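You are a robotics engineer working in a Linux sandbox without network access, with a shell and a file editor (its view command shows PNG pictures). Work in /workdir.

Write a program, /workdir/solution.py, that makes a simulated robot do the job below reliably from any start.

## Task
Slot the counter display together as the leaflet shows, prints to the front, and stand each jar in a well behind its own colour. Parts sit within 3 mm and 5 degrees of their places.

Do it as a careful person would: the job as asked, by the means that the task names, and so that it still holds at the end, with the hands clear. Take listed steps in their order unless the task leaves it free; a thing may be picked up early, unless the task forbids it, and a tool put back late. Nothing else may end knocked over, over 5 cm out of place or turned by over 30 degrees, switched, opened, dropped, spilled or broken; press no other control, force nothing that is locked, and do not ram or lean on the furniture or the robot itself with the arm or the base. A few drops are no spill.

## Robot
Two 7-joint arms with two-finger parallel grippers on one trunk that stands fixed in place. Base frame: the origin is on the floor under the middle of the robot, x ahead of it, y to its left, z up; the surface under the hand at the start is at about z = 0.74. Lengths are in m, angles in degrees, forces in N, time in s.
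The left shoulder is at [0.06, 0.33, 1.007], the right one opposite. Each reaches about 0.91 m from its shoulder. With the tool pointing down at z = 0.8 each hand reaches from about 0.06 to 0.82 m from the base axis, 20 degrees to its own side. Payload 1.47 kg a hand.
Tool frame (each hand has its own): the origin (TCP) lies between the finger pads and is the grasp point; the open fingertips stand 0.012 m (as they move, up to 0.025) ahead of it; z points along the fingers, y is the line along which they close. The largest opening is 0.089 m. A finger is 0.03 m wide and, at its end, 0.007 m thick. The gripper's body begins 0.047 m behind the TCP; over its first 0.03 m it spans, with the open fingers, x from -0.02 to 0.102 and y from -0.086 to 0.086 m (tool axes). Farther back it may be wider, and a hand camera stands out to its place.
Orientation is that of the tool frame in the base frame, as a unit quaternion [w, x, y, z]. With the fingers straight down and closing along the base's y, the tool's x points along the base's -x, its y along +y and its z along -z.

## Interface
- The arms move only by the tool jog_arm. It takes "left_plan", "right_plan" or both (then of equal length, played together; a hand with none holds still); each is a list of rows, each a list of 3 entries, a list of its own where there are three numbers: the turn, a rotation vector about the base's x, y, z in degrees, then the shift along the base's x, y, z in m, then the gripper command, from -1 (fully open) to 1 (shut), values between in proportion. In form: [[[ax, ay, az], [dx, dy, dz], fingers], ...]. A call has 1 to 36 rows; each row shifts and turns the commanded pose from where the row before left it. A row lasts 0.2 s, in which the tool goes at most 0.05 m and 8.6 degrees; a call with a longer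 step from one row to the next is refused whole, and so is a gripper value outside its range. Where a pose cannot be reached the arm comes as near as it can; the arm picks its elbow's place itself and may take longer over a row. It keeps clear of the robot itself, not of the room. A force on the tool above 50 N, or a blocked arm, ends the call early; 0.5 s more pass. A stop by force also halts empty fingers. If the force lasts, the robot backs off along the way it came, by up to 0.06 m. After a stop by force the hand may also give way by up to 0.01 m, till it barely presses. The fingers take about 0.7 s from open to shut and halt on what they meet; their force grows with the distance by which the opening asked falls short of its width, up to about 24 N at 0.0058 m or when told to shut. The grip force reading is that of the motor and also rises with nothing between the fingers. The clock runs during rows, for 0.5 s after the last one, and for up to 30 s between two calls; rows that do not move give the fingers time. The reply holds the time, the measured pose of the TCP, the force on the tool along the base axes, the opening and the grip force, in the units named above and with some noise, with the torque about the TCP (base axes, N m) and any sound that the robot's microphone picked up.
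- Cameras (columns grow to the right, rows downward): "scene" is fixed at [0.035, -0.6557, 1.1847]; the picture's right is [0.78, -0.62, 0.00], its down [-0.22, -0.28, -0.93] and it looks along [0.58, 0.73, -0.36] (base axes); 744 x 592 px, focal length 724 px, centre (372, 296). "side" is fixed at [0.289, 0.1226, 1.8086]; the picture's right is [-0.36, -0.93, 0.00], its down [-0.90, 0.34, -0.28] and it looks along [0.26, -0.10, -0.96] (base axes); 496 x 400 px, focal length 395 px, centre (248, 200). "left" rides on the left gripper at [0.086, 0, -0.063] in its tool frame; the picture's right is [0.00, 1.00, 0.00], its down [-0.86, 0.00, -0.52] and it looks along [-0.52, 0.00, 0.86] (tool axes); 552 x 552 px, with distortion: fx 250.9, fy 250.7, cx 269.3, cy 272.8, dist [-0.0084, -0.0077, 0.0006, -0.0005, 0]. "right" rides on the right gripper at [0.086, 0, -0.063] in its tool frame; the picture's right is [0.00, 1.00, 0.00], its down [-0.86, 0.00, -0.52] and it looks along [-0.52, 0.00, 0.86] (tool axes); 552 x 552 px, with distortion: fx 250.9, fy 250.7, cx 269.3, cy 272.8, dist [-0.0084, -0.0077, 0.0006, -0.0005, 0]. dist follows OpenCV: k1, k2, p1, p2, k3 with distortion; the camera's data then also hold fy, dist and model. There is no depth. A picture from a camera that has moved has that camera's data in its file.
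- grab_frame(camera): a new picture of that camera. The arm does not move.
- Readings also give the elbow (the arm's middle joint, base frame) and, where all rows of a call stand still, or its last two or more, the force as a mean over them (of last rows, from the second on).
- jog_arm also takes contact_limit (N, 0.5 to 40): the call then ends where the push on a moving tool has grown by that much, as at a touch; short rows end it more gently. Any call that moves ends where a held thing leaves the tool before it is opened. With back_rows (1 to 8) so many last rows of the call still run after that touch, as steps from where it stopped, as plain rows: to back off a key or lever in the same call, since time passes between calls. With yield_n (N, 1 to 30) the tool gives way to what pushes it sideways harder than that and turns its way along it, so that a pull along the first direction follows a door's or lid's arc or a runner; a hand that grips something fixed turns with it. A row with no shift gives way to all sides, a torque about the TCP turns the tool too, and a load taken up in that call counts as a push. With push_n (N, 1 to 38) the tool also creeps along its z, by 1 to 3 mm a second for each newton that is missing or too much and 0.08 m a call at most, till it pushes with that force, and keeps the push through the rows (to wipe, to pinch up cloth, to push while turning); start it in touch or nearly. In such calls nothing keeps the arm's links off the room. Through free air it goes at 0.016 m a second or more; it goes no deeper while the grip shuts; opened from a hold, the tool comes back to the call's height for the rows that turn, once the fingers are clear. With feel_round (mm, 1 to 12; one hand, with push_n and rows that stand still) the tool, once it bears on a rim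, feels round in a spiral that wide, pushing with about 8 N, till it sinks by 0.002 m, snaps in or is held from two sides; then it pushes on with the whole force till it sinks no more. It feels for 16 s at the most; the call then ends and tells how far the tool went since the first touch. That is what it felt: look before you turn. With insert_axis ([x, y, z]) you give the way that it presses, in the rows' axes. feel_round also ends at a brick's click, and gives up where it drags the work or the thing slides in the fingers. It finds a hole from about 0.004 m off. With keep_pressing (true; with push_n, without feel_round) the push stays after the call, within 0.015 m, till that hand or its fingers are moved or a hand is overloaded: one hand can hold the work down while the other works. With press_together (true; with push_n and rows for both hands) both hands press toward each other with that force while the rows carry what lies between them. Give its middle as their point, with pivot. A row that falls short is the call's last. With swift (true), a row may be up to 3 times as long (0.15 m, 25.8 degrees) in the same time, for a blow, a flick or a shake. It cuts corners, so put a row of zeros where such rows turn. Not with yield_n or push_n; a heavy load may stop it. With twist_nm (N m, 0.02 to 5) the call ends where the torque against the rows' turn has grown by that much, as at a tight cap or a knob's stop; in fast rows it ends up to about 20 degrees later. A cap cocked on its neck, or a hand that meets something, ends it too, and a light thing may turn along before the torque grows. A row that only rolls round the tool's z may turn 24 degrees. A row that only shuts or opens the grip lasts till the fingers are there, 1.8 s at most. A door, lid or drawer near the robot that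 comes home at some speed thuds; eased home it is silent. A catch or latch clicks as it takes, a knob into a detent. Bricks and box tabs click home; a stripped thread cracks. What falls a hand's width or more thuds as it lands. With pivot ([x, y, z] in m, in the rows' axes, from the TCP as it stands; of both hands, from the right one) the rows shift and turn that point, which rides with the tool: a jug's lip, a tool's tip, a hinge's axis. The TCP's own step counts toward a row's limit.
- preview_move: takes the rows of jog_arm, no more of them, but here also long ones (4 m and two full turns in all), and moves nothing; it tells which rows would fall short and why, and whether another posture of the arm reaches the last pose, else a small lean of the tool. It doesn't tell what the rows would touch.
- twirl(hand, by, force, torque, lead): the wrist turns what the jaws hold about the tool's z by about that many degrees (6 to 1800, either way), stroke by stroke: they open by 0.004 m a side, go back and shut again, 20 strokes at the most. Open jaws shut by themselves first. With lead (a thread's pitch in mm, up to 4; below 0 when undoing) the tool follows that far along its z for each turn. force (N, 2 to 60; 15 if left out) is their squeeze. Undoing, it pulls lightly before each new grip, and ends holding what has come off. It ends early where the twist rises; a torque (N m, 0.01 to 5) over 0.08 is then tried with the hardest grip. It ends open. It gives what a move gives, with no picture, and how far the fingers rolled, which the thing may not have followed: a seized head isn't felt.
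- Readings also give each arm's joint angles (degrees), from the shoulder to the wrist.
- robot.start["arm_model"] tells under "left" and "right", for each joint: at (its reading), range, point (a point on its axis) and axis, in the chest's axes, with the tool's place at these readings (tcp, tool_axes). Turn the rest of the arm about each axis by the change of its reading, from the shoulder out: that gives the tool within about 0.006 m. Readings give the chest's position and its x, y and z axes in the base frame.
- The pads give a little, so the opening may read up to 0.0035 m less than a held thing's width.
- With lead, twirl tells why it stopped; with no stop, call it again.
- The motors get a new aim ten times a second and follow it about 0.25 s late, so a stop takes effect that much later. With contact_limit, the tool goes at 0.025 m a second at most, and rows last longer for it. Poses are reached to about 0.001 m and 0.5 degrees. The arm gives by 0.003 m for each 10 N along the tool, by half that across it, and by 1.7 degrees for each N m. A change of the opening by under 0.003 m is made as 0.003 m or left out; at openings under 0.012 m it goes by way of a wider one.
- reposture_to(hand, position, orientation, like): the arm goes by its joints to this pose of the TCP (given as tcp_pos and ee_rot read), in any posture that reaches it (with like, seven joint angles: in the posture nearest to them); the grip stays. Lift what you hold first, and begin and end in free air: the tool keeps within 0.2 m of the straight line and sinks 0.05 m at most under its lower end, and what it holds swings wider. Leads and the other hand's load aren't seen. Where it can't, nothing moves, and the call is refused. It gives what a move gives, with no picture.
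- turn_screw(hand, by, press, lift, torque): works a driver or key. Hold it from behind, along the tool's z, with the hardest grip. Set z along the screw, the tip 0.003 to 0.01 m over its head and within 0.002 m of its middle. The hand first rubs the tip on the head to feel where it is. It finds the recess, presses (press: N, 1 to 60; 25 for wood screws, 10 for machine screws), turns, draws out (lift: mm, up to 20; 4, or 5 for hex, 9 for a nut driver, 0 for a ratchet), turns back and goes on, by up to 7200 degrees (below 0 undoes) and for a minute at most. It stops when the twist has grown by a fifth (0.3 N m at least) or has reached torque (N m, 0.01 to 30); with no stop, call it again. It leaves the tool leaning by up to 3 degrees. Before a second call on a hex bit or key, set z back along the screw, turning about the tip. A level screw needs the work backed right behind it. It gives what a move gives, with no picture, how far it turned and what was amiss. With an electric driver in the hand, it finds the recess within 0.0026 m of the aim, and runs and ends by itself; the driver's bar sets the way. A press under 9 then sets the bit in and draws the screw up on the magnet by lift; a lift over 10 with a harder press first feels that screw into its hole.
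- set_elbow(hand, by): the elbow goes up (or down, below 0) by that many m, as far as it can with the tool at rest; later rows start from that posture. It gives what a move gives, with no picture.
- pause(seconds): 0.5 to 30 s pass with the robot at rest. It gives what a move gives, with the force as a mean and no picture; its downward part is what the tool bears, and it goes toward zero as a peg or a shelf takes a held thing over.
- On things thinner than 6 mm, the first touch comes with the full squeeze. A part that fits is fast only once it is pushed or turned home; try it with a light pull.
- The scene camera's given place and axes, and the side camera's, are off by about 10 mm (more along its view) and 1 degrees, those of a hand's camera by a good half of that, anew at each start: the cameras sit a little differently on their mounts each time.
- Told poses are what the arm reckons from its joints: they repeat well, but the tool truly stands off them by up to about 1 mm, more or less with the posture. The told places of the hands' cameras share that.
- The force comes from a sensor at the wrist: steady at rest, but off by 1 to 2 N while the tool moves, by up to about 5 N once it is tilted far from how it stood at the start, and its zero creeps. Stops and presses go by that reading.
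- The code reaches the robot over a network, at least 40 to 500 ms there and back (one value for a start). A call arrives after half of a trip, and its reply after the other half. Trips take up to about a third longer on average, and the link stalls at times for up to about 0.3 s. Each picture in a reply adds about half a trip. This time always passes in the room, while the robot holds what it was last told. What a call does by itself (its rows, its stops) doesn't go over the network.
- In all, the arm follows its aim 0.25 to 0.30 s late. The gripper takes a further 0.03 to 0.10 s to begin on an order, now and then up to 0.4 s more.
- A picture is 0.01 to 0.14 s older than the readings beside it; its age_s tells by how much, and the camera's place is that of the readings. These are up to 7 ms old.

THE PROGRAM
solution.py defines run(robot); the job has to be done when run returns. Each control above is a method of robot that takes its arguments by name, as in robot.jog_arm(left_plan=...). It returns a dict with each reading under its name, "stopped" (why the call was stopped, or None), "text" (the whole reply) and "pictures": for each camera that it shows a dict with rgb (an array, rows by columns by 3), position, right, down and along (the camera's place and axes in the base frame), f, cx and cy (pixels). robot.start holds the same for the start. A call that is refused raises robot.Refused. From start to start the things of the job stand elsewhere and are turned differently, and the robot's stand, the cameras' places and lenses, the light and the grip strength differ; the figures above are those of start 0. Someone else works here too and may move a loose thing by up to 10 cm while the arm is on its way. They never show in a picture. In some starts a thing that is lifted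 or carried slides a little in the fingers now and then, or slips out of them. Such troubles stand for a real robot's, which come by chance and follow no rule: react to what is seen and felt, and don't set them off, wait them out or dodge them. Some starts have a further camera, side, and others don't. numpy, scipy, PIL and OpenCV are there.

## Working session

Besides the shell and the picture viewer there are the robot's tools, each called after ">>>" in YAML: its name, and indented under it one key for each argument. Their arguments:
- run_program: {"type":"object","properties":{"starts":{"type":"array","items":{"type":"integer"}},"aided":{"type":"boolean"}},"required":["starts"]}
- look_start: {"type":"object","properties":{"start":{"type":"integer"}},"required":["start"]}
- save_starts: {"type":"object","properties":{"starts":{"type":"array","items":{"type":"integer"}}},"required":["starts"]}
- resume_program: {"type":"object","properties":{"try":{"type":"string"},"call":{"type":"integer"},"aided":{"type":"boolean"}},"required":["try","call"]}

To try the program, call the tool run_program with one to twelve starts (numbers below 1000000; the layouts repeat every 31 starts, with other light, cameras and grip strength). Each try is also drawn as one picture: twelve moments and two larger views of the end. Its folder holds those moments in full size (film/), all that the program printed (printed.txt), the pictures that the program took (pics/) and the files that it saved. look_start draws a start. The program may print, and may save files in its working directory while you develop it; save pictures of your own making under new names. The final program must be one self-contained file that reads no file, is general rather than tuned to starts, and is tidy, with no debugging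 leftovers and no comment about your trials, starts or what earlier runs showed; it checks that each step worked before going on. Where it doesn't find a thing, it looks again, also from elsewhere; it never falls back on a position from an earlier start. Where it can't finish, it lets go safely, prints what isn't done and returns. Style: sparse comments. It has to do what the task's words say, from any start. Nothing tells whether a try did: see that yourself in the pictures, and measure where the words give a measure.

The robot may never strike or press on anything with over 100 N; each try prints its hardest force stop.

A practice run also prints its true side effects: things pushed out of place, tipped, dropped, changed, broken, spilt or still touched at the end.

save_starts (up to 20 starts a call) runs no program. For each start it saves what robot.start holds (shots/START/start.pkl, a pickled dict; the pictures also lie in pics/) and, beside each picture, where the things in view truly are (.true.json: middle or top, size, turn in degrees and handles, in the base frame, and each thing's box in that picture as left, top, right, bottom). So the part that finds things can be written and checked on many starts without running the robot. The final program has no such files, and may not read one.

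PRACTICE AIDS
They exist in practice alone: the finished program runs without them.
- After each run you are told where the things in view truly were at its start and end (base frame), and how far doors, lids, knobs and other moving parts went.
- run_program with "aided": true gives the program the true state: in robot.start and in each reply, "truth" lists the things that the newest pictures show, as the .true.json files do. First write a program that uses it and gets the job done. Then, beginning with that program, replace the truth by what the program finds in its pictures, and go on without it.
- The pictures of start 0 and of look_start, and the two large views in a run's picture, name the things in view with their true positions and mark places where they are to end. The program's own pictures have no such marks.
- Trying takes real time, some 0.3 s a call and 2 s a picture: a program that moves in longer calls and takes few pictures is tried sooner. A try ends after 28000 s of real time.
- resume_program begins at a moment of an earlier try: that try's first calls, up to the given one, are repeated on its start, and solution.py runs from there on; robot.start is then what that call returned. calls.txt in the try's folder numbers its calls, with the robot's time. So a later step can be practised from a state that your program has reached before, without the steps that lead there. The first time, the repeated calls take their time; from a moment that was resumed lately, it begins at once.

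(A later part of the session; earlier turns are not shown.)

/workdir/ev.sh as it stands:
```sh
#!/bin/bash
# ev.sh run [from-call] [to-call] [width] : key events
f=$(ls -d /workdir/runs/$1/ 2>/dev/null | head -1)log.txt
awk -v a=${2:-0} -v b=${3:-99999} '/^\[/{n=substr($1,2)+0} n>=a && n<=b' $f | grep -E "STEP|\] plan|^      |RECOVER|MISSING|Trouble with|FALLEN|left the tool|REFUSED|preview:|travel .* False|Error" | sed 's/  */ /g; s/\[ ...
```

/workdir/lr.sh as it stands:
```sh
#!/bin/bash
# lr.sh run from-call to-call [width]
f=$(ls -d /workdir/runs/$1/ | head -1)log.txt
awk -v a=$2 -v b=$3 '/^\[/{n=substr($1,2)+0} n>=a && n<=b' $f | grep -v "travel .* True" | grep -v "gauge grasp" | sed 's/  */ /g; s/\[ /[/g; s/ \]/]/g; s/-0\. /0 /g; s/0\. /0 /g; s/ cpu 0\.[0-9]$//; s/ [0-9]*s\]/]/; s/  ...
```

>>> run_program:
  starts: [1,3,4,5,6,9,15,18]
  aided: true

```text
start 1: the program ran to its end; ended at 761 s after 402 calls; force stops 0; side effects: none; picture: runs/023_start1/film.png
truly, at the start (base frame, m): stepped side board middle [0.623, -0.107, 0.816], turned -90.0 degrees; stepped side board middle [0.623, -0.155, 0.816], turned -90.0 degrees; jar deck middle [0.467, 0.35, 0.756], turned -90.0 degrees; jar deck middle [0.467, 0.065, 0.756], turned -90.0 degrees; low front board middle [0.535, 0.35, 0.771], turned -90.0 degrees; riser board middle [0.646, 0.35, 0.793], turned -90.0 degrees; tall back board middle [0.702, 0.35, 0.831], turned -90.0 degrees; header sign middle [0.59, 0.35, 0.794], turned -90.0 degrees; pine bath salts jar middle [0.68, -0.22, 0.777], turned -104.0 degrees; lemon bath salts jar middle [0.54, -0.3, 0.777], turned -77.0 degrees; rose bath salts jar middle [0.458, -0.166, 0.777], turned -102.0 degrees; lake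 bath salts jar middle [0.682, -0.315, 0.777], turned 73.0 degrees; pine bath salts jar middle [0.54, -0.22, 0.777], turned -96.0 degrees; lemon bath salts jar middle [0.61, -0.3, 0.777], turned -69.0 degrees; rose bath salts jar middle [0.61, -0.22, 0.777], turned -92.0 degrees; lake bath salts jar middle [0.47, -0.26, 0.777], turned -115.0 degrees
truly, at the end (base frame, m): stepped side board middle [0.621, 0.175, 0.822], turned -90.0 degrees; stepped side board middle [0.621, -0.045, 0.822], turned -90.0 degrees; jar deck middle [0.656, 0.065, 0.851], turned -90.0 degrees; jar deck middle [0.583, 0.065, 0.806], turned -90.0 degrees; low front board middle [0.535, 0.35, 0.771], turned -90.0 degrees; riser board middle [0.643, 0.35, 0.794], turned -90.0 degrees; tall back board middle [0.689, 0.066, 0.851], turned -90.0 degrees; header sign middle [0.59, 0.35, 0.794], turned -90.0 degrees; pine bath salts jar middle [0.68, -0.22, 0.777], turned -104.0 degrees; lemon bath salts jar middle [0.54, -0.3, 0.777], turned -77.0 degrees; rose bath salts jar middle [0.458, -0.166, 0.777], turned -102.0 degrees; lake bath salts jar middle [0.682, -0.315, 0.777], turned 73.0 degrees; pine bath salts jar middle [0.54, -0.22, 0.777], turned -96.0 degrees; lemon bath salts jar middle [0.61, -0.3, 0.777], turned -69.0 degrees; rose bath salts jar middle [0.61, -0.22, 0.777], turned -92.0 degrees; lake bath salts jar middle [0.47, -0.26, 0.777], turned -115.0 degrees
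R230:tlhwsoiw; done 5 real 921

start 3: the program ran to its end; ended at 596 s after 302 calls; force stops 0; side effects: none; picture: runs/023_start3/film.png
truly, at the start (base frame, m): stepped side board middle [0.673, -0.107, 0.816], turned -90.0 degrees; stepped side board middle [0.673, -0.155, 0.816], turned -90.0 degrees; jar deck middle [0.517, 0.35, 0.756], turned -90.0 degrees; jar deck middle [0.517, 0.065, 0.756], turned -90.0 degrees; low front board middle [0.585, 0.35, 0.771], turned -90.0 degrees; riser board middle [0.696, 0.35, 0.793], turned -90.0 degrees; tall back board middle [0.752, 0.35, 0.831], turned -90.0 degrees; header sign middle [0.64, 0.35, 0.794], turned -90.0 degrees; pine bath salts jar middle [0.73, -0.22, 0.777], turned -104.0 degrees; lemon bath salts jar middle [0.59, -0.3, 0.777], turned -77.0 degrees; rose bath salts jar middle [0.507, -0.132, 0.777], turned 91.0 degrees; lake bath salts jar middle [0.73, -0.3, 0.777], turned -73.0 degrees; pine bath salts jar middle [0.59, -0.22, 0.777], turned -96.0 degrees; lemon bath salts jar middle [0.647, -0.306, 0.777], turned -19.0 degrees; rose bath salts jar middle [0.66, -0.22, 0.777], turned -92.0 degrees; lake bath salts jar middle [0.49, -0.26, 0.777], turned -145.0 degrees
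truly, at the end (base frame, m): stepped side board middle [0.671, 0.176, 0.822], turned -90.0 degrees; stepped side board middle [0.671, -0.044, 0.822], turned -90.0 degrees; jar deck middle [0.706, 0.065, 0.851], turned -90.0 degrees; jar deck middle [0.632, 0.065, 0.806], turned -90.0 degrees; low front board middle [0.585, 0.35, 0.771], turned -90.0 degrees; riser board middle [0.696, 0.35, 0.793], turned -90.0 degrees; tall back board middle [0.739, 0.066, 0.851], turned -90.0 degrees; header sign middle [0.64, 0.35, 0.794], turned -90.0 degrees; pine bath salts jar middle [0.73, -0.22, 0.777], turned -104.0 degrees; lemon bath salts jar middle [0.59, -0.3, 0.777], turned -77.0 degrees; rose bath salts jar middle [0.507, -0.132, 0.777], turned 91.0 degrees; lake bath salts jar middle [0.73, -0.3, 0.777], turned -73.0 degrees; pine bath salts jar middle [0.59, -0.22, 0.777], turned -96.0 degrees; lemon bath salts jar middle [0.647, -0.306, 0.777], turned -19.0 degrees; rose bath salts jar middle [0.66, -0.22, 0.777], turned -92.0 degrees; lake bath salts jar middle [0.49, -0.26, 0.777], turned -145.0 degrees
R179:idnl; R244:tlhwsoiw; done 5 real 764

start 4: the program ran to its end; ended at 572 s after 257 calls; force stops 0; side effects: none; picture: runs/023_start4/film.png
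truly, at the start (base frame, m): stepped side board middle [0.673, -0.207, 0.816], turned -90.0 degrees; stepped side board middle [0.673, -0.255, 0.816], turned -90.0 degrees; jar deck middle [0.517, 0.25, 0.756], turned -90.0 degrees; jar deck middle [0.517, -0.035, 0.756], turned -90.0 degrees; low front board middle [0.585, 0.25, 0.771], turned -90.0 degrees; riser board middle [0.696, 0.25, 0.793], turned -90.0 degrees; tall back board middle [0.752, 0.25, 0.831], turned -90.0 degrees; header sign middle [0.64, 0.25, 0.794], turned -90.0 degrees; pine bath salts jar middle [0.73, -0.32, 0.777], turned -104.0 degrees; lemon bath salts jar middle [0.59, -0.4, 0.777], turned -77.0 degrees; rose bath salts jar middle [0.52, -0.24, 0.777], turned -100.0 degrees; lake bath salts jar middle [0.73, -0.4, 0.777], turned -73.0 degrees; pine bath salts jar middle [0.59, -0.32, 0.777], turned -96.0 degrees; lemon bath salts jar middle [0.66, -0.4, 0.777], turned -69.0 degrees; rose bath salts jar middle [0.66, -0.32, 0.777], turned -92.0 degrees; lake bath salts jar middle [0.52, -0.36, 0.777], turned -115.0 degrees
truly, at the end (base frame, m): stepped side board middle [0.671, 0.075, 0.822], turned -90.0 degrees; stepped side board middle [0.67, -0.145, 0.822], turned -90.0 degrees; jar deck middle [0.706, -0.034, 0.851], turned -90.0 degrees; jar deck middle [0.632, -0.035, 0.806], turned -90.0 degrees; low front board middle [0.585, 0.25, 0.771], turned -90.0 degrees; riser board middle [0.696, 0.25, 0.793], turned -90.0 degrees; tall back board middle [0.739, -0.035, 0.851], turned -90.0 degrees; header sign middle [0.64, 0.25, 0.794], turned -90.0 degrees; pine bath salts jar middle [0.73, -0.32, 0.777], turned -104.0 degrees; lemon bath salts jar middle [0.59, -0.4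, 0.777], turned -77.0 degrees; rose bath salts jar middle [0.52, -0.24, 0.777], turned -100.0 degrees; lake bath salts jar middle [0.73, -0.4, 0.777], turned -73.0 degrees; pine bath salts jar middle [0.59, -0.32, 0.777], turned -96.0 degrees; lemon bath salts jar middle [0.66, -0.4, 0.777], turned -69.0 degrees; rose bath salts jar middle [0.66, -0.32, 0.777], turned -92.0 degrees; lake bath salts jar middle [0.52, -0.36, 0.777], turned -115.0 degrees
R210:tlhwsoiw; done 5 real 719

start 5: the program ran to its end; ended at 2241 s after 1334 calls; force stops 0; side effects: none; picture: runs/023_start5/film.png
truly, at the start (base frame, m): stepped side board middle [0.723, -0.107, 0.816], turned -90.0 degrees; stepped side board middle [0.723, -0.155, 0.816], turned -90.0 degrees; jar deck middle [0.541, 0.383, 0.756], turned 97.0 degrees; jar deck middle [0.567, 0.065, 0.756], turned -90.0 degrees; low front board middle [0.635, 0.35, 0.771], turned -90.0 degrees; riser board middle [0.746, 0.35, 0.793], turned -90.0 degrees; tall back board middle [0.802, 0.35, 0.831], turned -90.0 degrees; header sign middle [0.69, 0.35, 0.794], turned -90.0 degrees; pine bath salts jar middle [0.773, -0.227, 0.777], turned -149.0 degrees; lemon bath salts jar middle [0.64, -0.3, 0.777], turned -77.0 degrees; rose bath salts jar middle [0.57, -0.14, 0.777], turned -100.0 degrees; lake bath salts jar middle [0.772, -0.305, 0.777], turned 175.0 degrees; pine bath salts jar middle [0.64, -0.22, 0.777], turned -96.0 degrees; lemon bath salts jar middle [0.71, -0.3, 0.777], turned -69.0 degrees; rose bath salts jar middle [0.71, -0.22, 0.777], turned -92.0 degrees; lake bath salts jar middle [0.57, -0.26, 0.777], turned -115.0 degrees
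truly, at the end (base frame, m): stepped side board middle [0.726, 0.141, 0.823], turned -76.0 degrees; stepped side board middle [0.779, -0.072, 0.835], turned -76.0 degrees; jar deck middle [0.786, 0.047, 0.858], turned -76.0 degrees; jar deck middle [0.715, 0.024, 0.814], turned -77.0 degrees; low front board middle [0.635, 0.35, 0.771], turned -90.0 degrees; riser board middle [0.743, 0.35, 0.794], turned -90.0 degrees; tall back board middle [0.628, 0.074, 0.793], turned 98.0 degrees; header sign middle [0.69, 0.35, 0.794], turned -90.0 degrees; pine bath salts jar middle [0.773, -0.227, 0.777], turned -149.0 degrees; lemon bath salts jar middle [0.64, -0.3, 0.777], turned -77.0 degrees; rose bath salts jar middle [0.57, -0.14, 0.777], turned -100.0 degrees; lake bath salts jar middle [0.772, -0.305, 0.777], turned 175.0 degrees; pine bath salts jar middle [0.64, -0.22, 0.777], turned -96.0 degrees; lemon bath salts jar middle [0.71, -0.3, 0.777], turned -69.0 degrees; rose bath salts jar middle [0.71, -0.22, 0.777], turned -92.0 degrees; lake bath salts jar middle [0.57, -0.26, 0.777], turned -115.0 degrees
R214:tlhwsoiw; relay2; R345:idngi; R486:idngi; R604:idngi; R657:iinsith; relay3; R756:iinsith; done 4 real 2388

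start 6: the program ran to its end; ended at 657 s after 330 calls; force stops 0; side effects: none; picture: runs/023_start6/film.png
truly, at the start (base frame, m): stepped side board middle [0.673, -0.107, 0.816], turned -90.0 degrees; stepped side board middle [0.673, -0.155, 0.816], turned -90.0 degrees; jar deck middle [0.517, 0.35, 0.756], turned -90.0 degrees; jar deck middle [0.517, 0.065, 0.756], turned -90.0 degrees; low front board middle [0.585, 0.35, 0.771], turned -90.0 degrees; riser board middle [0.696, 0.35, 0.793], turned -90.0 degrees; tall back board middle [0.752, 0.35, 0.831], turned -90.0 degrees; header sign middle [0.64, 0.35, 0.794], turned -90.0 degrees; pine bath salts jar middle [0.726, -0.201, 0.777], turned -105.0 degrees; lemon bath salts jar middle [0.59, -0.3, 0.777], turned -77.0 degrees; rose bath salts jar middle [0.52, -0.14, 0.777], turned -100.0 degrees; lake bath salts jar middle [0.73, -0.3, 0.777], turned -73.0 degrees; pine bath salts jar middle [0.59, -0.22, 0.777], turned -96.0 degrees; lemon bath salts jar middle [0.66, -0.3, 0.777], turned -69.0 degrees; rose bath salts jar middle [0.66, -0.22, 0.777], turned -92.0 degrees; lake bath salts jar middle [0.52, -0.26, 0.777], turned -115.0 degrees
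truly, at the end (base frame, m): stepped side board middle [0.671, 0.175, 0.822], turned -90.0 degrees; stepped side board middle [0.671, -0.045, 0.822], turned -90.0 degrees; jar deck middle [0.706, 0.065, 0.851], turned -90.0 degrees; jar deck middle [0.632, 0.066, 0.806], turned -90.0 degrees; low front board middle [0.585, 0.35, 0.771], turned -90.0 degrees; riser board middle [0.696, 0.35, 0.793], turned -90.0 degrees; tall back board middle [0.845, 0.378, 0.754], turned -89.0 degrees; header sign middle [0.64, 0.35, 0.794], turned -90.0 degrees; pine bath salts jar middle [0.726, -0.201, 0.777], turned -105.0 degrees; lemon bath salts jar middle [0.59, -0.3, 0.777], turned -77.0 degrees; rose bath salts jar middle [0.52, -0.14, 0.777], turned -100.0 degrees; lake bath salts jar middle [0.73, -0.3, 0.777], turned -73.0 degrees; pine bath salts jar middle [0.59, -0.22, 0.777], turned -96.0 degrees; lemon bath salts jar middle [0.66, -0.3, 0.777], turned -69.0 degrees; rose bath salts jar middle [0.66, -0.22, 0.777], turned -92.0 degrees; lake bath salts jar middle [0.52, -0.26, 0.777], turned -115.0 degrees
R210:tlhwsoiw; done 4 real 807

start 9: the program ran to its end; ended at 552 s after 300 calls; force stops 0; side effects: none; picture: runs/023_start9/film.png
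truly, at the start (base frame, m): stepped side board middle [0.673, -0.157, 0.816], turned -90.0 degrees; stepped side board middle [0.673, -0.205, 0.816], turned -90.0 degrees; jar deck middle [0.517, 0.3, 0.756], turned -90.0 degrees; jar deck middle [0.517, 0.015, 0.756], turned -90.0 degrees; low front board middle [0.585, 0.3, 0.771], turned -90.0 degrees; riser board middle [0.696, 0.3, 0.793], turned -90.0 degrees; tall back board middle [0.752, 0.3, 0.831], turned -90.0 degrees; header sign middle [0.64, 0.3, 0.794], turned -90.0 degrees; pine bath salts jar middle [0.738, -0.251, 0.777], turned -127.0 degrees; lemon bath salts jar middle [0.59, -0.35, 0.777], turned -77.0 degrees; rose bath salts jar middle [0.52, -0.19, 0.777], turned -100.0 degrees; lake bath salts jar middle [0.743, -0.34, 0.777], turned -40.0 degrees; pine bath salts jar middle [0.59, -0.27, 0.777], turned -96.0 degrees; lemon bath salts jar middle [0.66, -0.35, 0.777], turned -69.0 degrees; rose bath salts jar middle [0.66, -0.27, 0.777], turned -92.0 degrees; lake bath salts jar middle [0.52, -0.31, 0.777], turned -115.0 degrees
truly, at the end (base frame, m): stepped side board middle [0.671, 0.125, 0.822], turned -90.0 degrees; stepped side board middle [0.67, -0.095, 0.822], turned -90.0 degrees; jar deck middle [0.706, 0.016, 0.851], turned 89.0 degrees; jar deck middle [0.631, 0.016, 0.806], turned -90.0 degrees; low front board middle [0.585, 0.3, 0.771], turned -90.0 degrees; riser board middle [0.696, 0.3, 0.793], turned -90.0 degrees; tall back board middle [0.738, 0.015, 0.851], turned -90.0 degrees; header sign middle [0.64, 0.3, 0.794], turned -90.0 degrees; pine bath salts jar middle [0.738, -0.251, 0.777], turned -127.0 degrees; lemon bath salts jar middle [0.59, -0.35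, 0.777], turned -77.0 degrees; rose bath salts jar middle [0.52, -0.19, 0.777], turned -100.0 degrees; lake bath salts jar middle [0.743, -0.34, 0.777], turned -40.0 degrees; pine bath salts jar middle [0.59, -0.27, 0.777], turned -96.0 degrees; lemon bath salts jar middle [0.66, -0.35, 0.777], turned -69.0 degrees; rose bath salts jar middle [0.66, -0.27, 0.777], turned -92.0 degrees; lake bath salts jar middle [0.52, -0.31, 0.777], turned -115.0 degrees
R230:tlhwsoiw; relay2; done 5 real 761

start 15: the program ran to its end; ended at 606 s after 288 calls; force stops 0; side effects: none; picture: runs/023_start15/film.png
truly, at the start (base frame, m): stepped side board middle [0.573, -0.157, 0.816], turned -90.0 degrees; stepped side board middle [0.573, -0.205, 0.816], turned -90.0 degrees; jar deck middle [0.417, 0.3, 0.756], turned -90.0 degrees; jar deck middle [0.417, 0.015, 0.756], turned -90.0 degrees; low front board middle [0.485, 0.3, 0.771], turned -90.0 degrees; riser board middle [0.596, 0.3, 0.793], turned -90.0 degrees; tall back board middle [0.652, 0.3, 0.831], turned -90.0 degrees; header sign middle [0.54, 0.3, 0.794], turned -90.0 degrees; pine bath salts jar middle [0.63, -0.27, 0.777], turned -104.0 degrees; lemon bath salts jar middle [0.489, -0.334, 0.777], turned -15.0 degrees; rose bath salts jar middle [0.411, -0.183, 0.777], turned -16.0 degrees; lake bath salts jar middle [0.63, -0.35, 0.777], turned -73.0 degrees; pine bath salts jar middle [0.49, -0.27, 0.777], turned -96.0 degrees; lemon bath salts jar middle [0.549, -0.328, 0.777], turned -69.0 degrees; rose bath salts jar middle [0.56, -0.27, 0.777], turned -92.0 degrees; lake bath salts jar middle [0.404, -0.297, 0.777], turned -133.0 degrees
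truly, at the end (base frame, m): stepped side board middle [0.57, 0.125, 0.822], turned -90.0 degrees; stepped side board middle [0.57, -0.095, 0.822], turned -90.0 degrees; jar deck middle [0.532, 0.015, 0.806], turned -90.0 degrees; jar deck middle [0.441, 0.016, 0.756], turned -90.0 degrees; low front board middle [0.485, 0.3, 0.771], turned -90.0 degrees; riser board middle [0.596, 0.3, 0.793], turned -90.0 degrees; tall back board middle [0.652, 0.3, 0.831], turned -90.0 degrees; header sign middle [0.54, 0.3, 0.794], turned -90.0 degrees; pine bath salts jar middle [0.63, -0.27, 0.777], turned -104.0 degrees; lemon bath salts jar middle [0.489, -0.334, 0.777], turned -15.0 degrees; rose bath salts jar middle [0.411, -0.183, 0.777], turned -16.0 degrees; lake bath salts jar middle [0.63, -0.35, 0.777], turned -73.0 degrees; pine bath salts jar middle [0.49, -0.27, 0.777], turned -96.0 degrees; lemon bath salts jar middle [0.549, -0.328, 0.777], turned -69.0 degrees; rose bath salts jar middle [0.56, -0.27, 0.777], turned -92.0 degrees; lake bath salts jar middle [0.404, -0.297, 0.777], turned -133.0 degrees
R149:trhwsoiw; done 3 real 769

start 18: the program ran to its end; ended at 709 s after 427 calls; force stops 0; side effects: none; picture: runs/023_start18/film.png
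truly, at the start (base frame, m): stepped side board middle [0.623, -0.107, 0.816], turned -90.0 degrees; stepped side board middle [0.623, -0.155, 0.816], turned -90.0 degrees; jar deck middle [0.453, 0.426, 0.756], turned -81.0 degrees; jar deck middle [0.467, 0.065, 0.756], turned -90.0 degrees; low front board middle [0.535, 0.35, 0.771], turned -90.0 degrees; riser board middle [0.646, 0.35, 0.793], turned -90.0 degrees; tall back board middle [0.702, 0.35, 0.831], turned -90.0 degrees; header sign middle [0.59, 0.35, 0.794], turned -90.0 degrees; pine bath salts jar middle [0.68, -0.22, 0.777], turned -104.0 degrees; lemon bath salts jar middle [0.54, -0.3, 0.777], turned -77.0 degrees; rose bath salts jar middle [0.47, -0.14, 0.777], turned -100.0 degrees; lake bath salts jar middle [0.696, -0.295, 0.777], turned -58.0 degrees; pine bath salts jar middle [0.54, -0.22, 0.777], turned -96.0 degrees; lemon bath salts jar middle [0.61, -0.3, 0.777], turned -69.0 degrees; rose bath salts jar middle [0.61, -0.22, 0.777], turned -92.0 degrees; lake bath salts jar middle [0.47, -0.26, 0.777], turned -115.0 degrees
truly, at the end (base frame, m): stepped side board middle [0.62, 0.175, 0.822], turned -90.0 degrees; stepped side board middle [0.62, -0.045, 0.822], turned -90.0 degrees; jar deck middle [0.655, 0.066, 0.851], turned -90.0 degrees; jar deck middle [0.582, 0.066, 0.806], turned -90.0 degrees; low front board middle [0.535, 0.35, 0.771], turned -90.0 degrees; riser board middle [0.643, 0.35, 0.794], turned -90.0 degrees; tall back board middle [0.688, 0.066, 0.851], turned -90.0 degrees; header sign middle [0.59, 0.35, 0.794], turned -90.0 degrees; pine bath salts jar middle [0.68, -0.22, 0.777], turned -104.0 degrees; lemon bath salts jar middle [0.54, -0.3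, 0.777], turned -77.0 degrees; rose bath salts jar middle [0.47, -0.14, 0.777], turned -100.0 degrees; lake bath salts jar middle [0.696, -0.295, 0.777], turned -58.0 degrees; pine bath salts jar middle [0.54, -0.22, 0.777], turned -96.0 degrees; lemon bath salts jar middle [0.61, -0.3, 0.777], turned -69.0 degrees; rose bath salts jar middle [0.61, -0.22, 0.777], turned -92.0 degrees; lake bath salts jar middle [0.47, -0.26, 0.777], turned -115.0 degrees
R233:tlhwsoiw; done 5 real 868
```

```bash
cd /workdir; ./ev.sh 023_start15 140 300 150 | head -20;  ./ev.sh 023_start6 195 260 150 | head -8; ./ev.sh 023_start1 229 400 130;  ./ev.sh 023_start18 232 430 130 
```

```text
[149] jog r n11 [461.3 14.3 860.4] F [0.6 0.3 -0.4] w0.0 J7 136 stopped in row 5 (right hand): the held thing left the tool; the commanded pose is now
[149] RECOVER Trouble('the right hand was stopped on its way')
[174] FALLEN deck [441.8 16.6 757.7] tilt 2 true [([417, 300, 756], 0), ([441, 16, 756], 0)]
[174] Trouble with the lower deck: the right hand was stopped on its way.
[174] STEP 2 lower deck
[174] plan thing [417.1 300 749.9 0 -0.3 0.]
 left c5.1 w54 tip [0 0 4.8] z [0 0 -1.] y [-1. 0 -0.] take w76 [0 0 0.] put h0.0 [0 0 0.]
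[198] STEP 3 upper deck
[198] plan NONE
[225] FALLEN deck [441.8 16.6 757.2] tilt 2 true [([532, 15, 806], 0), ([441, 16, 756], 0)]
[225] Trouble with the upper deck: no grip fits.
[225] STEP 3 upper deck
[225] plan NONE
[249] FALLEN deck [441.9 16.6 757.6] tilt 2 true [([532, 15, 806], 0), ([441, 16, 756], 0)]
[249] Trouble with the upper deck: no grip fits.
[249] STEP 3 upper deck
[249] plan NONE
[274] FALLEN deck [441.9 16.4 756.8] tilt 2 true [([532, 15, 806], 0), ([441, 16, 756], 0)]
[274] Trouble with the upper deck: no grip fits.
[195] STEP 4 back board
[195] plan thing [751.9 350.4 749.3 0 0 0.]
 left c8.3 w5 tip [0 -63. 131.5] z [0 -0.7 -0.7] y [-1. 0 0.] take w36 [0 0 0.] put h0.0 [0 0 0.]
[210] jog l n29 [685.2 83.9 1029.9] F [0.5 0.5 0.5] w5.3 J7 -78 INJECTED: the held thing left the tool
[210] RECOVER Trouble('the left hand was stopped on its way')
[243] FALLEN back [844.1 378. 755.5] tilt 97 true [([845, 378, 754], 98)]
[243] Trouble with the back board: the left hand was stopped on its way.
[243] STEP 4 back board
[230] jog l n27 [656.7 362.7 1001.1] F [1.1 0.3 0.1] w0.0 J7 -119 INJECTED: the held thing left the tool
[230] RECOVER Trouble('the left hand was stopped on its way')
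[252] MISSING [('riser', None)]
[252] FALLEN back [653.7 350.5 827.5] tilt 38 true [([653, 351, 827], 38)]
[252] FALLEN riser NONE true [([643, 350, 794], 5)]
[277] FALLEN riser NONE true [([643, 350, 794], 5)]
[301] FALLEN riser NONE true [([643, 350, 794], 5)]
[325] FALLEN riser NONE true [([643, 350, 794], 5)]
[349] FALLEN riser [643.8 349.2 796.5] tilt 3 true [([643, 350, 794], 5)]
[349] Trouble with the back board: the left hand was stopped on its way.
[349] STEP 4 back board
[349] plan thing [704.9 350.3 762.9 -0.2 -38.4 -0.]
 left c4.2 w5 tip [0 21. 131.5] z [0 -0.5 -0.9] y [1. 0 0.] take w22 [0 0 0.] put h0.0 [0 0 0.]
[233] jog l n27 [657.3 363.2 1001.4] F [0.5 -0.2 -0.7] w0.0 J7 -119 INJECTED: the held thing left the tool
[233] RECOVER Trouble('the left hand was stopped on its way')
[255] MISSING [('riser', None)]
[255] FALLEN back [653.6 350.3 827.] tilt 39 true [([653, 349, 827], 39)]
[255] FALLEN riser NONE true [([643, 350, 794], 5)]
[279] FALLEN riser NONE true [([643, 350, 794], 5)]
[303] FALLEN riser NONE true [([643, 350, 794], 5)]
[327] FALLEN riser NONE true [([643, 350, 794], 5)]
[351] FALLEN riser NONE true [([643, 350, 794], 5)]
[375] FALLEN riser NONE true [([643, 350, 794], 5)]
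[399] FALLEN riser [645.1 351.1 793.3] tilt 3 true [([643, 350, 794], 5)]
[399] Trouble with the back board: the left hand was stopped on its way.
[399] STEP 4 back board
[399] plan thing [706. 350.1 763.2 -0.1 -39.4 0.1]
 left c4.2 w5 tip [0 21. 131.5] z [0 -0.5 -0.9] y [1. 0 0.] take w22 [0 0 0.] put h0.0 [0 0 0.]
```

```bash
cd /workdir; ./ev.sh 023_start5 200 660 170; ./lr.sh 023_start5 262 300 150 | grep -v misfit | head -50
```

```text
[214] jog l n32 [761.4 403.6 1088.2] F [-0.1 -1.1 0.3] w0.0 J7 -17 INJECTED: the held thing left the tool
[214] RECOVER Trouble('the left hand was stopped on its way')
[236] FALLEN back [791.5 356.5 797.] tilt 48 true [([792, 357, 797], 48)]
[236] Trouble with the back board: the left hand was stopped on its way.
[236] STEP 4 back board
[236] plan thing [853.3 356.4 742.4 -0.1 -48.6 0.]
 left c3.9 w5 tip [0 112.4 62.7] z [0 -0.7 -0.7] y [1. 0 0.] take w36 [0 0 0.] meet [627.7 -11.6 838.4 0.4 -20 0.1]
 right c18.8 w5 tip [0 -84. 123.5] z [0 0.9 -0.5] y [1. 0 0.] take w36 [0 0 0.] put h25.6 [0 -5.5 0.]
[345] RECOVER Trouble('it does not go in')
[348] travel right False
[349] travel right False
[375] FALLEN back NONE true [([784, 76, 921], 9)]
[396] FALLEN back [784.1 75.7 921.3] tilt 8 true [([784, 76, 921], 9)]
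[396] Trouble with the back board: it does not go in.
[396] STEP 4 back board
[396] plan thing [794.6 69.3 839.7 -4.5 -7.3 1.]
 right c16.4 w24 tip [0 -113. 156.5] z [0.6 0 -0.8] y [0 1. 0.] take w46 [0 0 0.] put h0.0 [0 0 0.]
[486] RECOVER Trouble('it does not go in')
[516] FALLEN back [779.2 78. 931.9] tilt 8 true [([779, 78, 932], 8)]
[516] Trouble with the back board: it does not go in.
[516] STEP 4 back board
[516] plan thing [788.6 69.8 850.3 -5.8 -6.5 1.4]
 left c16.2 w24 tip [0 113. 155.9] z [0.4 0 -0.9] y [0 1. 0.] take w46 [0 0 0.] put h0.0 [0 0 0.]
[604] RECOVER Trouble('it does not go in')
[638] FALLEN back [787.7 78.5 889.3] tilt 7 true [([788, 79, 890], 7)]
[638] Trouble with the back board: it does not go in.
[638] STEP 4 back board
[638] plan thing [790.8 68.6 807.4 -6.9 -2.1 0.]
 right c17.2 w24 tip [0 -113. 156.5] z [0.6 0 -0.8] y [0 -1. -0.] take w46 [0 0 0.] put h0.0 [0 0 0.]
[657] RECOVER Trouble('it is not seen in the hand')
[262] jog l n17 c8 [575.8 187.8 981.7] F [-0.1 -1.3 0.2] w21.9 J7 45 
[264] jog l n11 [368.9 411. 1089.8] F [-0.5 -0.9 0.5] w12.8 J7 45 
[264] hand_over cpu 1.3
[266] jog r n21 [777.9 -39.7 1005.6] F [-2.3 -1.5 -0.6] w5.3 J7 -96 
[267] jog r n1 [779.2 -41.2 1004.3] F [-2.6 -1.5 -0.2] w5.3 J7 -95 
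[268] rep l n0 [369.9 409.5 1089.5] F [-0.1 -1. 0.1] w12.8 J7 148 
[270] jog l n23 [627.6 64.7 905.4] F [0.1 -1.4 0.5] w12.8 J7 145 
[270] post eye [-211.2 -0.8 232.2]
[272] fit [271, 272] side 0.77/162 [0.5 -0.1 0 -0.4 0 0.1]; side 0.82/115 [0.5 0.1 0 -0.7 0 -0.]; deck 0.99/589 [-0.7 -0.7 0.1 0.1 0 0.1]; deck 0.92/6
[273] jog r n19 c5 [782.3 -39.4 987.9] F [-0.3 -1.6 0.1] w4.8 J7 -98 stopped in row 13 (right hand): the force on the tool changed by as much as was a
[275] fit [274, 275] deck 0.99/599 [0.3 0.6 0 0 0.1 0.3]; back 0.92/242 [0.9 0.4 0.5 0 -0.2 -0.2]
[276] jog r n36 c5 [782.1 -39.5 987.9] F [-0.8 -1.7 0.6] w4.8 J7 -98 stopped in row 6 (right hand): the force on the tool changed by as much as was as
[278] fit [277, 278] back 0.92/244 [-0.2 -0.2 -0.3 -0.1 0 0.1]
[279] jog r n2 [782. -38.9 993.2] F [-0.7 -1.5 -1.8] w4.8 J7 -96 
[281] fit [280, 281] back 0.91/305 [0.1 -0.1 0.5 0 0 -0.1]
[282] jog r n36 c5 [782.2 -38.6 987.9] F [-0.3 -1.5 0.4] w4.8 J7 -97 stopped in row 9 (right hand): the force on the tool changed by as much as was as
[284] fit [283, 284] deck 0.99/598 [0 -0.6 0 0 0 -0.]; back 0.92/244 [0 -0.2 -0.7 -0.1 0 -0.]
[285] jog r n3 [782.2 -38.7 993.7] F [-0.4 -1.5 -1.1] w4.8 J7 -95 
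[287] fit [286, 287] deck 0.99/596 [0.1 0.7 0.1 0 0 0.]; back 0.92/302 [0.2 0.3 0.6 0.2 0 0.]
[288] jog r n36 c5 [782.2 -39.1 987.9] F [-0.4 -1.5 0.] w4.8 J7 -97 stopped in row 9 (right hand): the force on the tool changed by as much as was ask
[290] fit [289, 290] back 0.92/245 [-0.1 -0.3 -0.6 -0.2 0 -0.]
[291] jog r n2 [781.7 -39.3 993.4] F [-0.6 -1.6 -1.4] w4.8 J7 -96 
[293] fit [292, 293] back 0.90/306 [0 0.4 0.6 0.1 0 0.]
[294] jog r n36 c5 [781.7 -39.5 987.7] F [-0.4 -1.5 0.6] w4.8 J7 -97 stopped in row 9 (right hand): the force on the tool changed by as much as was as
[296] fit [295, 296] back 0.91/247 [-0.1 -0.4 -0.7 -0.1 0 0.]
[297] jog r n2 [781.3 -39.4 993.3] F [-0.6 -1.5 -1.3] w4.8 J7 -96 
[299] fit [298, 299] back 0.89/310 [0 0.3 0.7 0.1 0 -0.]
[300] jog r n36 c5 [781.4 -39.6 987.7] F [-1. -1.4 0.3] w4.8 J7 -97 stopped in row 9 (right hand): the force on the tool changed by as much as was ask
```

```bash
cd /workdir; ./lr.sh 023_start5 272 345 150 | grep misfit | head -6; ./lr.sh 023_start5 345 356 150 | grep -v misfit; echo; ./lr.sh 023_start5 405 440 140 | grep -v "fit \[" | head -24;  ./lr.sh 023_start6 204 222 120 | grep -v misfit
```

```text
[278] misfit 4.0 0.5 80.1 [11.1 0.3 79.2 -0.1 -0.7 -0.2]
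[284] misfit 3.0 0.7 80.0 [10 0.5 79.1 -0.2 -0.3 -0.2]
[290] misfit 3.0 0.6 80.1 [10.1 0.4 79.2 -0.2 -0.3 -0.2]
[296] misfit 2.6 0.6 79.9 [9.5 0.3 79.1 -0.1 -0.3 -0.3]
[302] misfit 2.2 0.5 79.8 [9.1 0.3 79.1 -0.1 -0.2 -0.3]
[308] misfit 0.9 0.5 80.1 [7.1 0.3 79.4 -0.1 0.2 0.2]
[345] jog r n3 [780.8 -40.2 992.7] F [-0.7 -1.4 -1.4] w4.8 J7 -95 
[345] RECOVER Trouble('it does not go in')
[347] jog l n22 [369.9 410.7 1090.7] F [0.7 -1.1 0.3] w12.8 J7 144 
[348] set r n0 [780.8 -40.1 993.5] F [-0.8 -1.6 -1.4] w4.8 J7 -95 
[348] travel right False
[349] set r n0 [780.8 -40.1 993.5] F [-0.8 -1.6 -1.4] w4.8 J7 -95 
[349] travel right False
[350] jog r n36 c5 [781.4 -40.3 987.7] F [-0.2 -1.6 0.2] w4.8 J7 -96 stopped in row 7 (right hand): the force on the tool changed by as much as was as
[351] jog r n2 [781.4 -40.3 987.6] F [-0.8 -1.6 -0.5] w12.8 J7 -96 
[352] jog r n17 c8 [777.6 -108.1 1036.6] F [-0.8 -1.8 -0.3] w12.8 J7 -94 
[352] put_back
[354] jog r n18 [371.1 -410.4 1091.1] F [-0.1 -0.3 0.1] w12.8 J7 -88 
[356] jog l n17 [667.3 21.4 1034.7] F [0.2 -1.1 0.3] w12.8 J7 101 

[405] jog r n2 [756.9 -28.5 1023.3] F [0.5 -1.2 2.4] w24.5 J7 -127 
[406] jog r n16 c15 [756.7 -28.2 1099.] F [0.4 -0.8 -0.2] w24.5 J7 -135 
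[408] jog r n4 [775.2 -47.8 1070.] F [0.1 -0.7 0.1] w24.5 J7 -143 
[409] rep l n0 [370.8 409.4 1089.8] F [0.7 -0.9 0.6] w12.8 J7 148 
[411] jog l n23 [632.2 64.3 905.5] F [0.5 -0.9 0.] w12.8 J7 145 
[411] post eye [-202.6 -1.5 232.8]
[414] jog r n24 c5 [771.2 -46.5 1043.4] F [0.3 -0.6 -0.4] w24.5 J7 -137 stopped in row 14 (right hand): the force on the tool changed by as 
[417] jog r n36 c5 [769.8 -45.6 1041.7] F [0.4 -0.5 -0.4] w24.5 J7 -136 stopped in row 7 (right hand): the force on the tool changed by as m
[419] misfit 3.1 0.9 93.6 [-2.3 -0.9 92.1 -0.7 1.6 0.4]
[420] jog r n3 [770.2 -45.2 1047.7] F [0.5 -0.7 -0.5] w24.5 J7 -137 
[423] jog r n36 c5 [770.3 -47. 1033.7] F [0.3 -0.7 1.4] w24.5 J7 -135 stopped in row 15 (right hand): the force on the tool changed by as mu
[425] misfit 4.9 3.0 86.2 [-4.4 -3. 83.6 -1.2 1.5 -0.3]
[426] jog r n2 [770.6 -46.3 1040.2] F [0.3 -0.8 0.7] w24.5 J7 -136 
[429] jog r n36 c5 [769.8 -46. 1033.6] F [0.4 -0.8 1.4] w24.5 J7 -135 stopped in row 10 (right hand): the force on the tool changed by as mu
[431] misfit 5.2 3.6 87.2 [-4.7 -3.6 83.3 -1.7 1.3 -0.3]
[432] jog r n2 [770.6 -47.1 1039.3] F [0.3 -1. -0.8] w24.5 J7 -136 
[435] jog r n36 c5 [770.2 -47. 1038.5] F [0.4 -1. 1.3] w24.5 J7 -135 stopped in row 6 (right hand): the force on the tool changed by as much
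[437] misfit 5.6 4.2 92.7 [-5. -4.2 88.6 -1.8 1.6 -0.4]
[438] jog r n3 [770.5 -47.2 1044.8] F [0.4 -0.9 -0.2] w24.5 J7 -136 
[204] jog l n2 [752.2 305.2 897.6] F [0.3 0 0.3] w5.3 J7 -92 
[205] jog l n7 c15 [752.5 304.9 929.4] F [0.1 0.5 -0.4] w4.8 J7 -91 
[207] jog l n2 [752.6 305.1 929.5] F [0.3 0 -1.2] w4.8 J7 -97 
[210] jog l n29 [685.2 83.9 1029.9] F [0.5 0.5 0.5] w5.3 J7 -78 INJECTED: the held thing left the tool
[210] RECOVER Trouble('the left hand was stopped on its way')
[212] jog l n27 [753. 304.6 937.1] F [0 -1.2 9.5] w5.3 J7 -90 
[213] jog l n1 [753.2 304.7 937.1] F [-0.3 0.4 18.7] w5.3 J7 -90 
[215] jog l n1 [753.3 304.8 937.] F [0.5 -1.8 26.4] w5.3 J7 -90 
[216] jog l n1 [751.4 305.6 931.3] F [-0.4 -1.3 28.3] w5.3 J7 -90 
[217] jog l n17 c5 [752.8 305.6 930.8] F [0.6 -0.6 0.9] w5.3 J7 -90 stopped in row 4 (left hand): the force on the tool 
[218] jog l n2 [752.6 305.7 929.8] F [0.4 0.4 0.1] w12.8 J7 -90 
[219] jog l n10 c8 [751.2 305.3 979.7] F [0.4 0.2 0.3] w12.8 J7 -89 
[219] put_back
[220] jog l n8 [602.3 406.2 1090.8] F [0.8 0.7 0.3] w12.8 J7 -96 
[221] rep l n0 [370 409.6 1090.1] F [0.4 0.1 0.4] w12.8 J7 0 
[222] rep l n0 [370.4 410.2 1089.9] F [0.7 0.3 0.2] w12.8 J7 113 
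```

```bash
cd /workdir && ls && wc -l src/*.py && cat cfg.json
```

```text
ba.py
build.sh
cfg.json
dev.py
e1.py
e10.py
e11.py
e2.py
e3.py
e4.py
e5.py
e6.py
e7.py
e8.py
e9.py
ed.py
ev.sh
explib.py
fv.py
harness.py
kin.py
lg.sh
lr.sh
meas.py
old
pics
proto.py
rec.pkl
runs
shots
solution.py
src
start0
t1.py
t10.py
t11.py
t12.py
t13.py
t14.py
t15.py
t16.py
t17.py
t18.py
t19.py
t2.py
t20.py
t21.py
t22.py
t23.py
t24.py
t25.py
t26.py
t27.py
t3.py
t4.py
t5.py
t6.py
t7.py
t8.py
t9.py
tools.py
v
   245 src/a_shapes.py
   410 src/b_vision.py
   318 src/c_motion.py
   349 src/d_grasps.py
   308 src/e_cell.py
   399 src/f_job.py
  2029 total
{"drop": {"all":[4]}, "until": {"all": 5}, "seed": 1}
```

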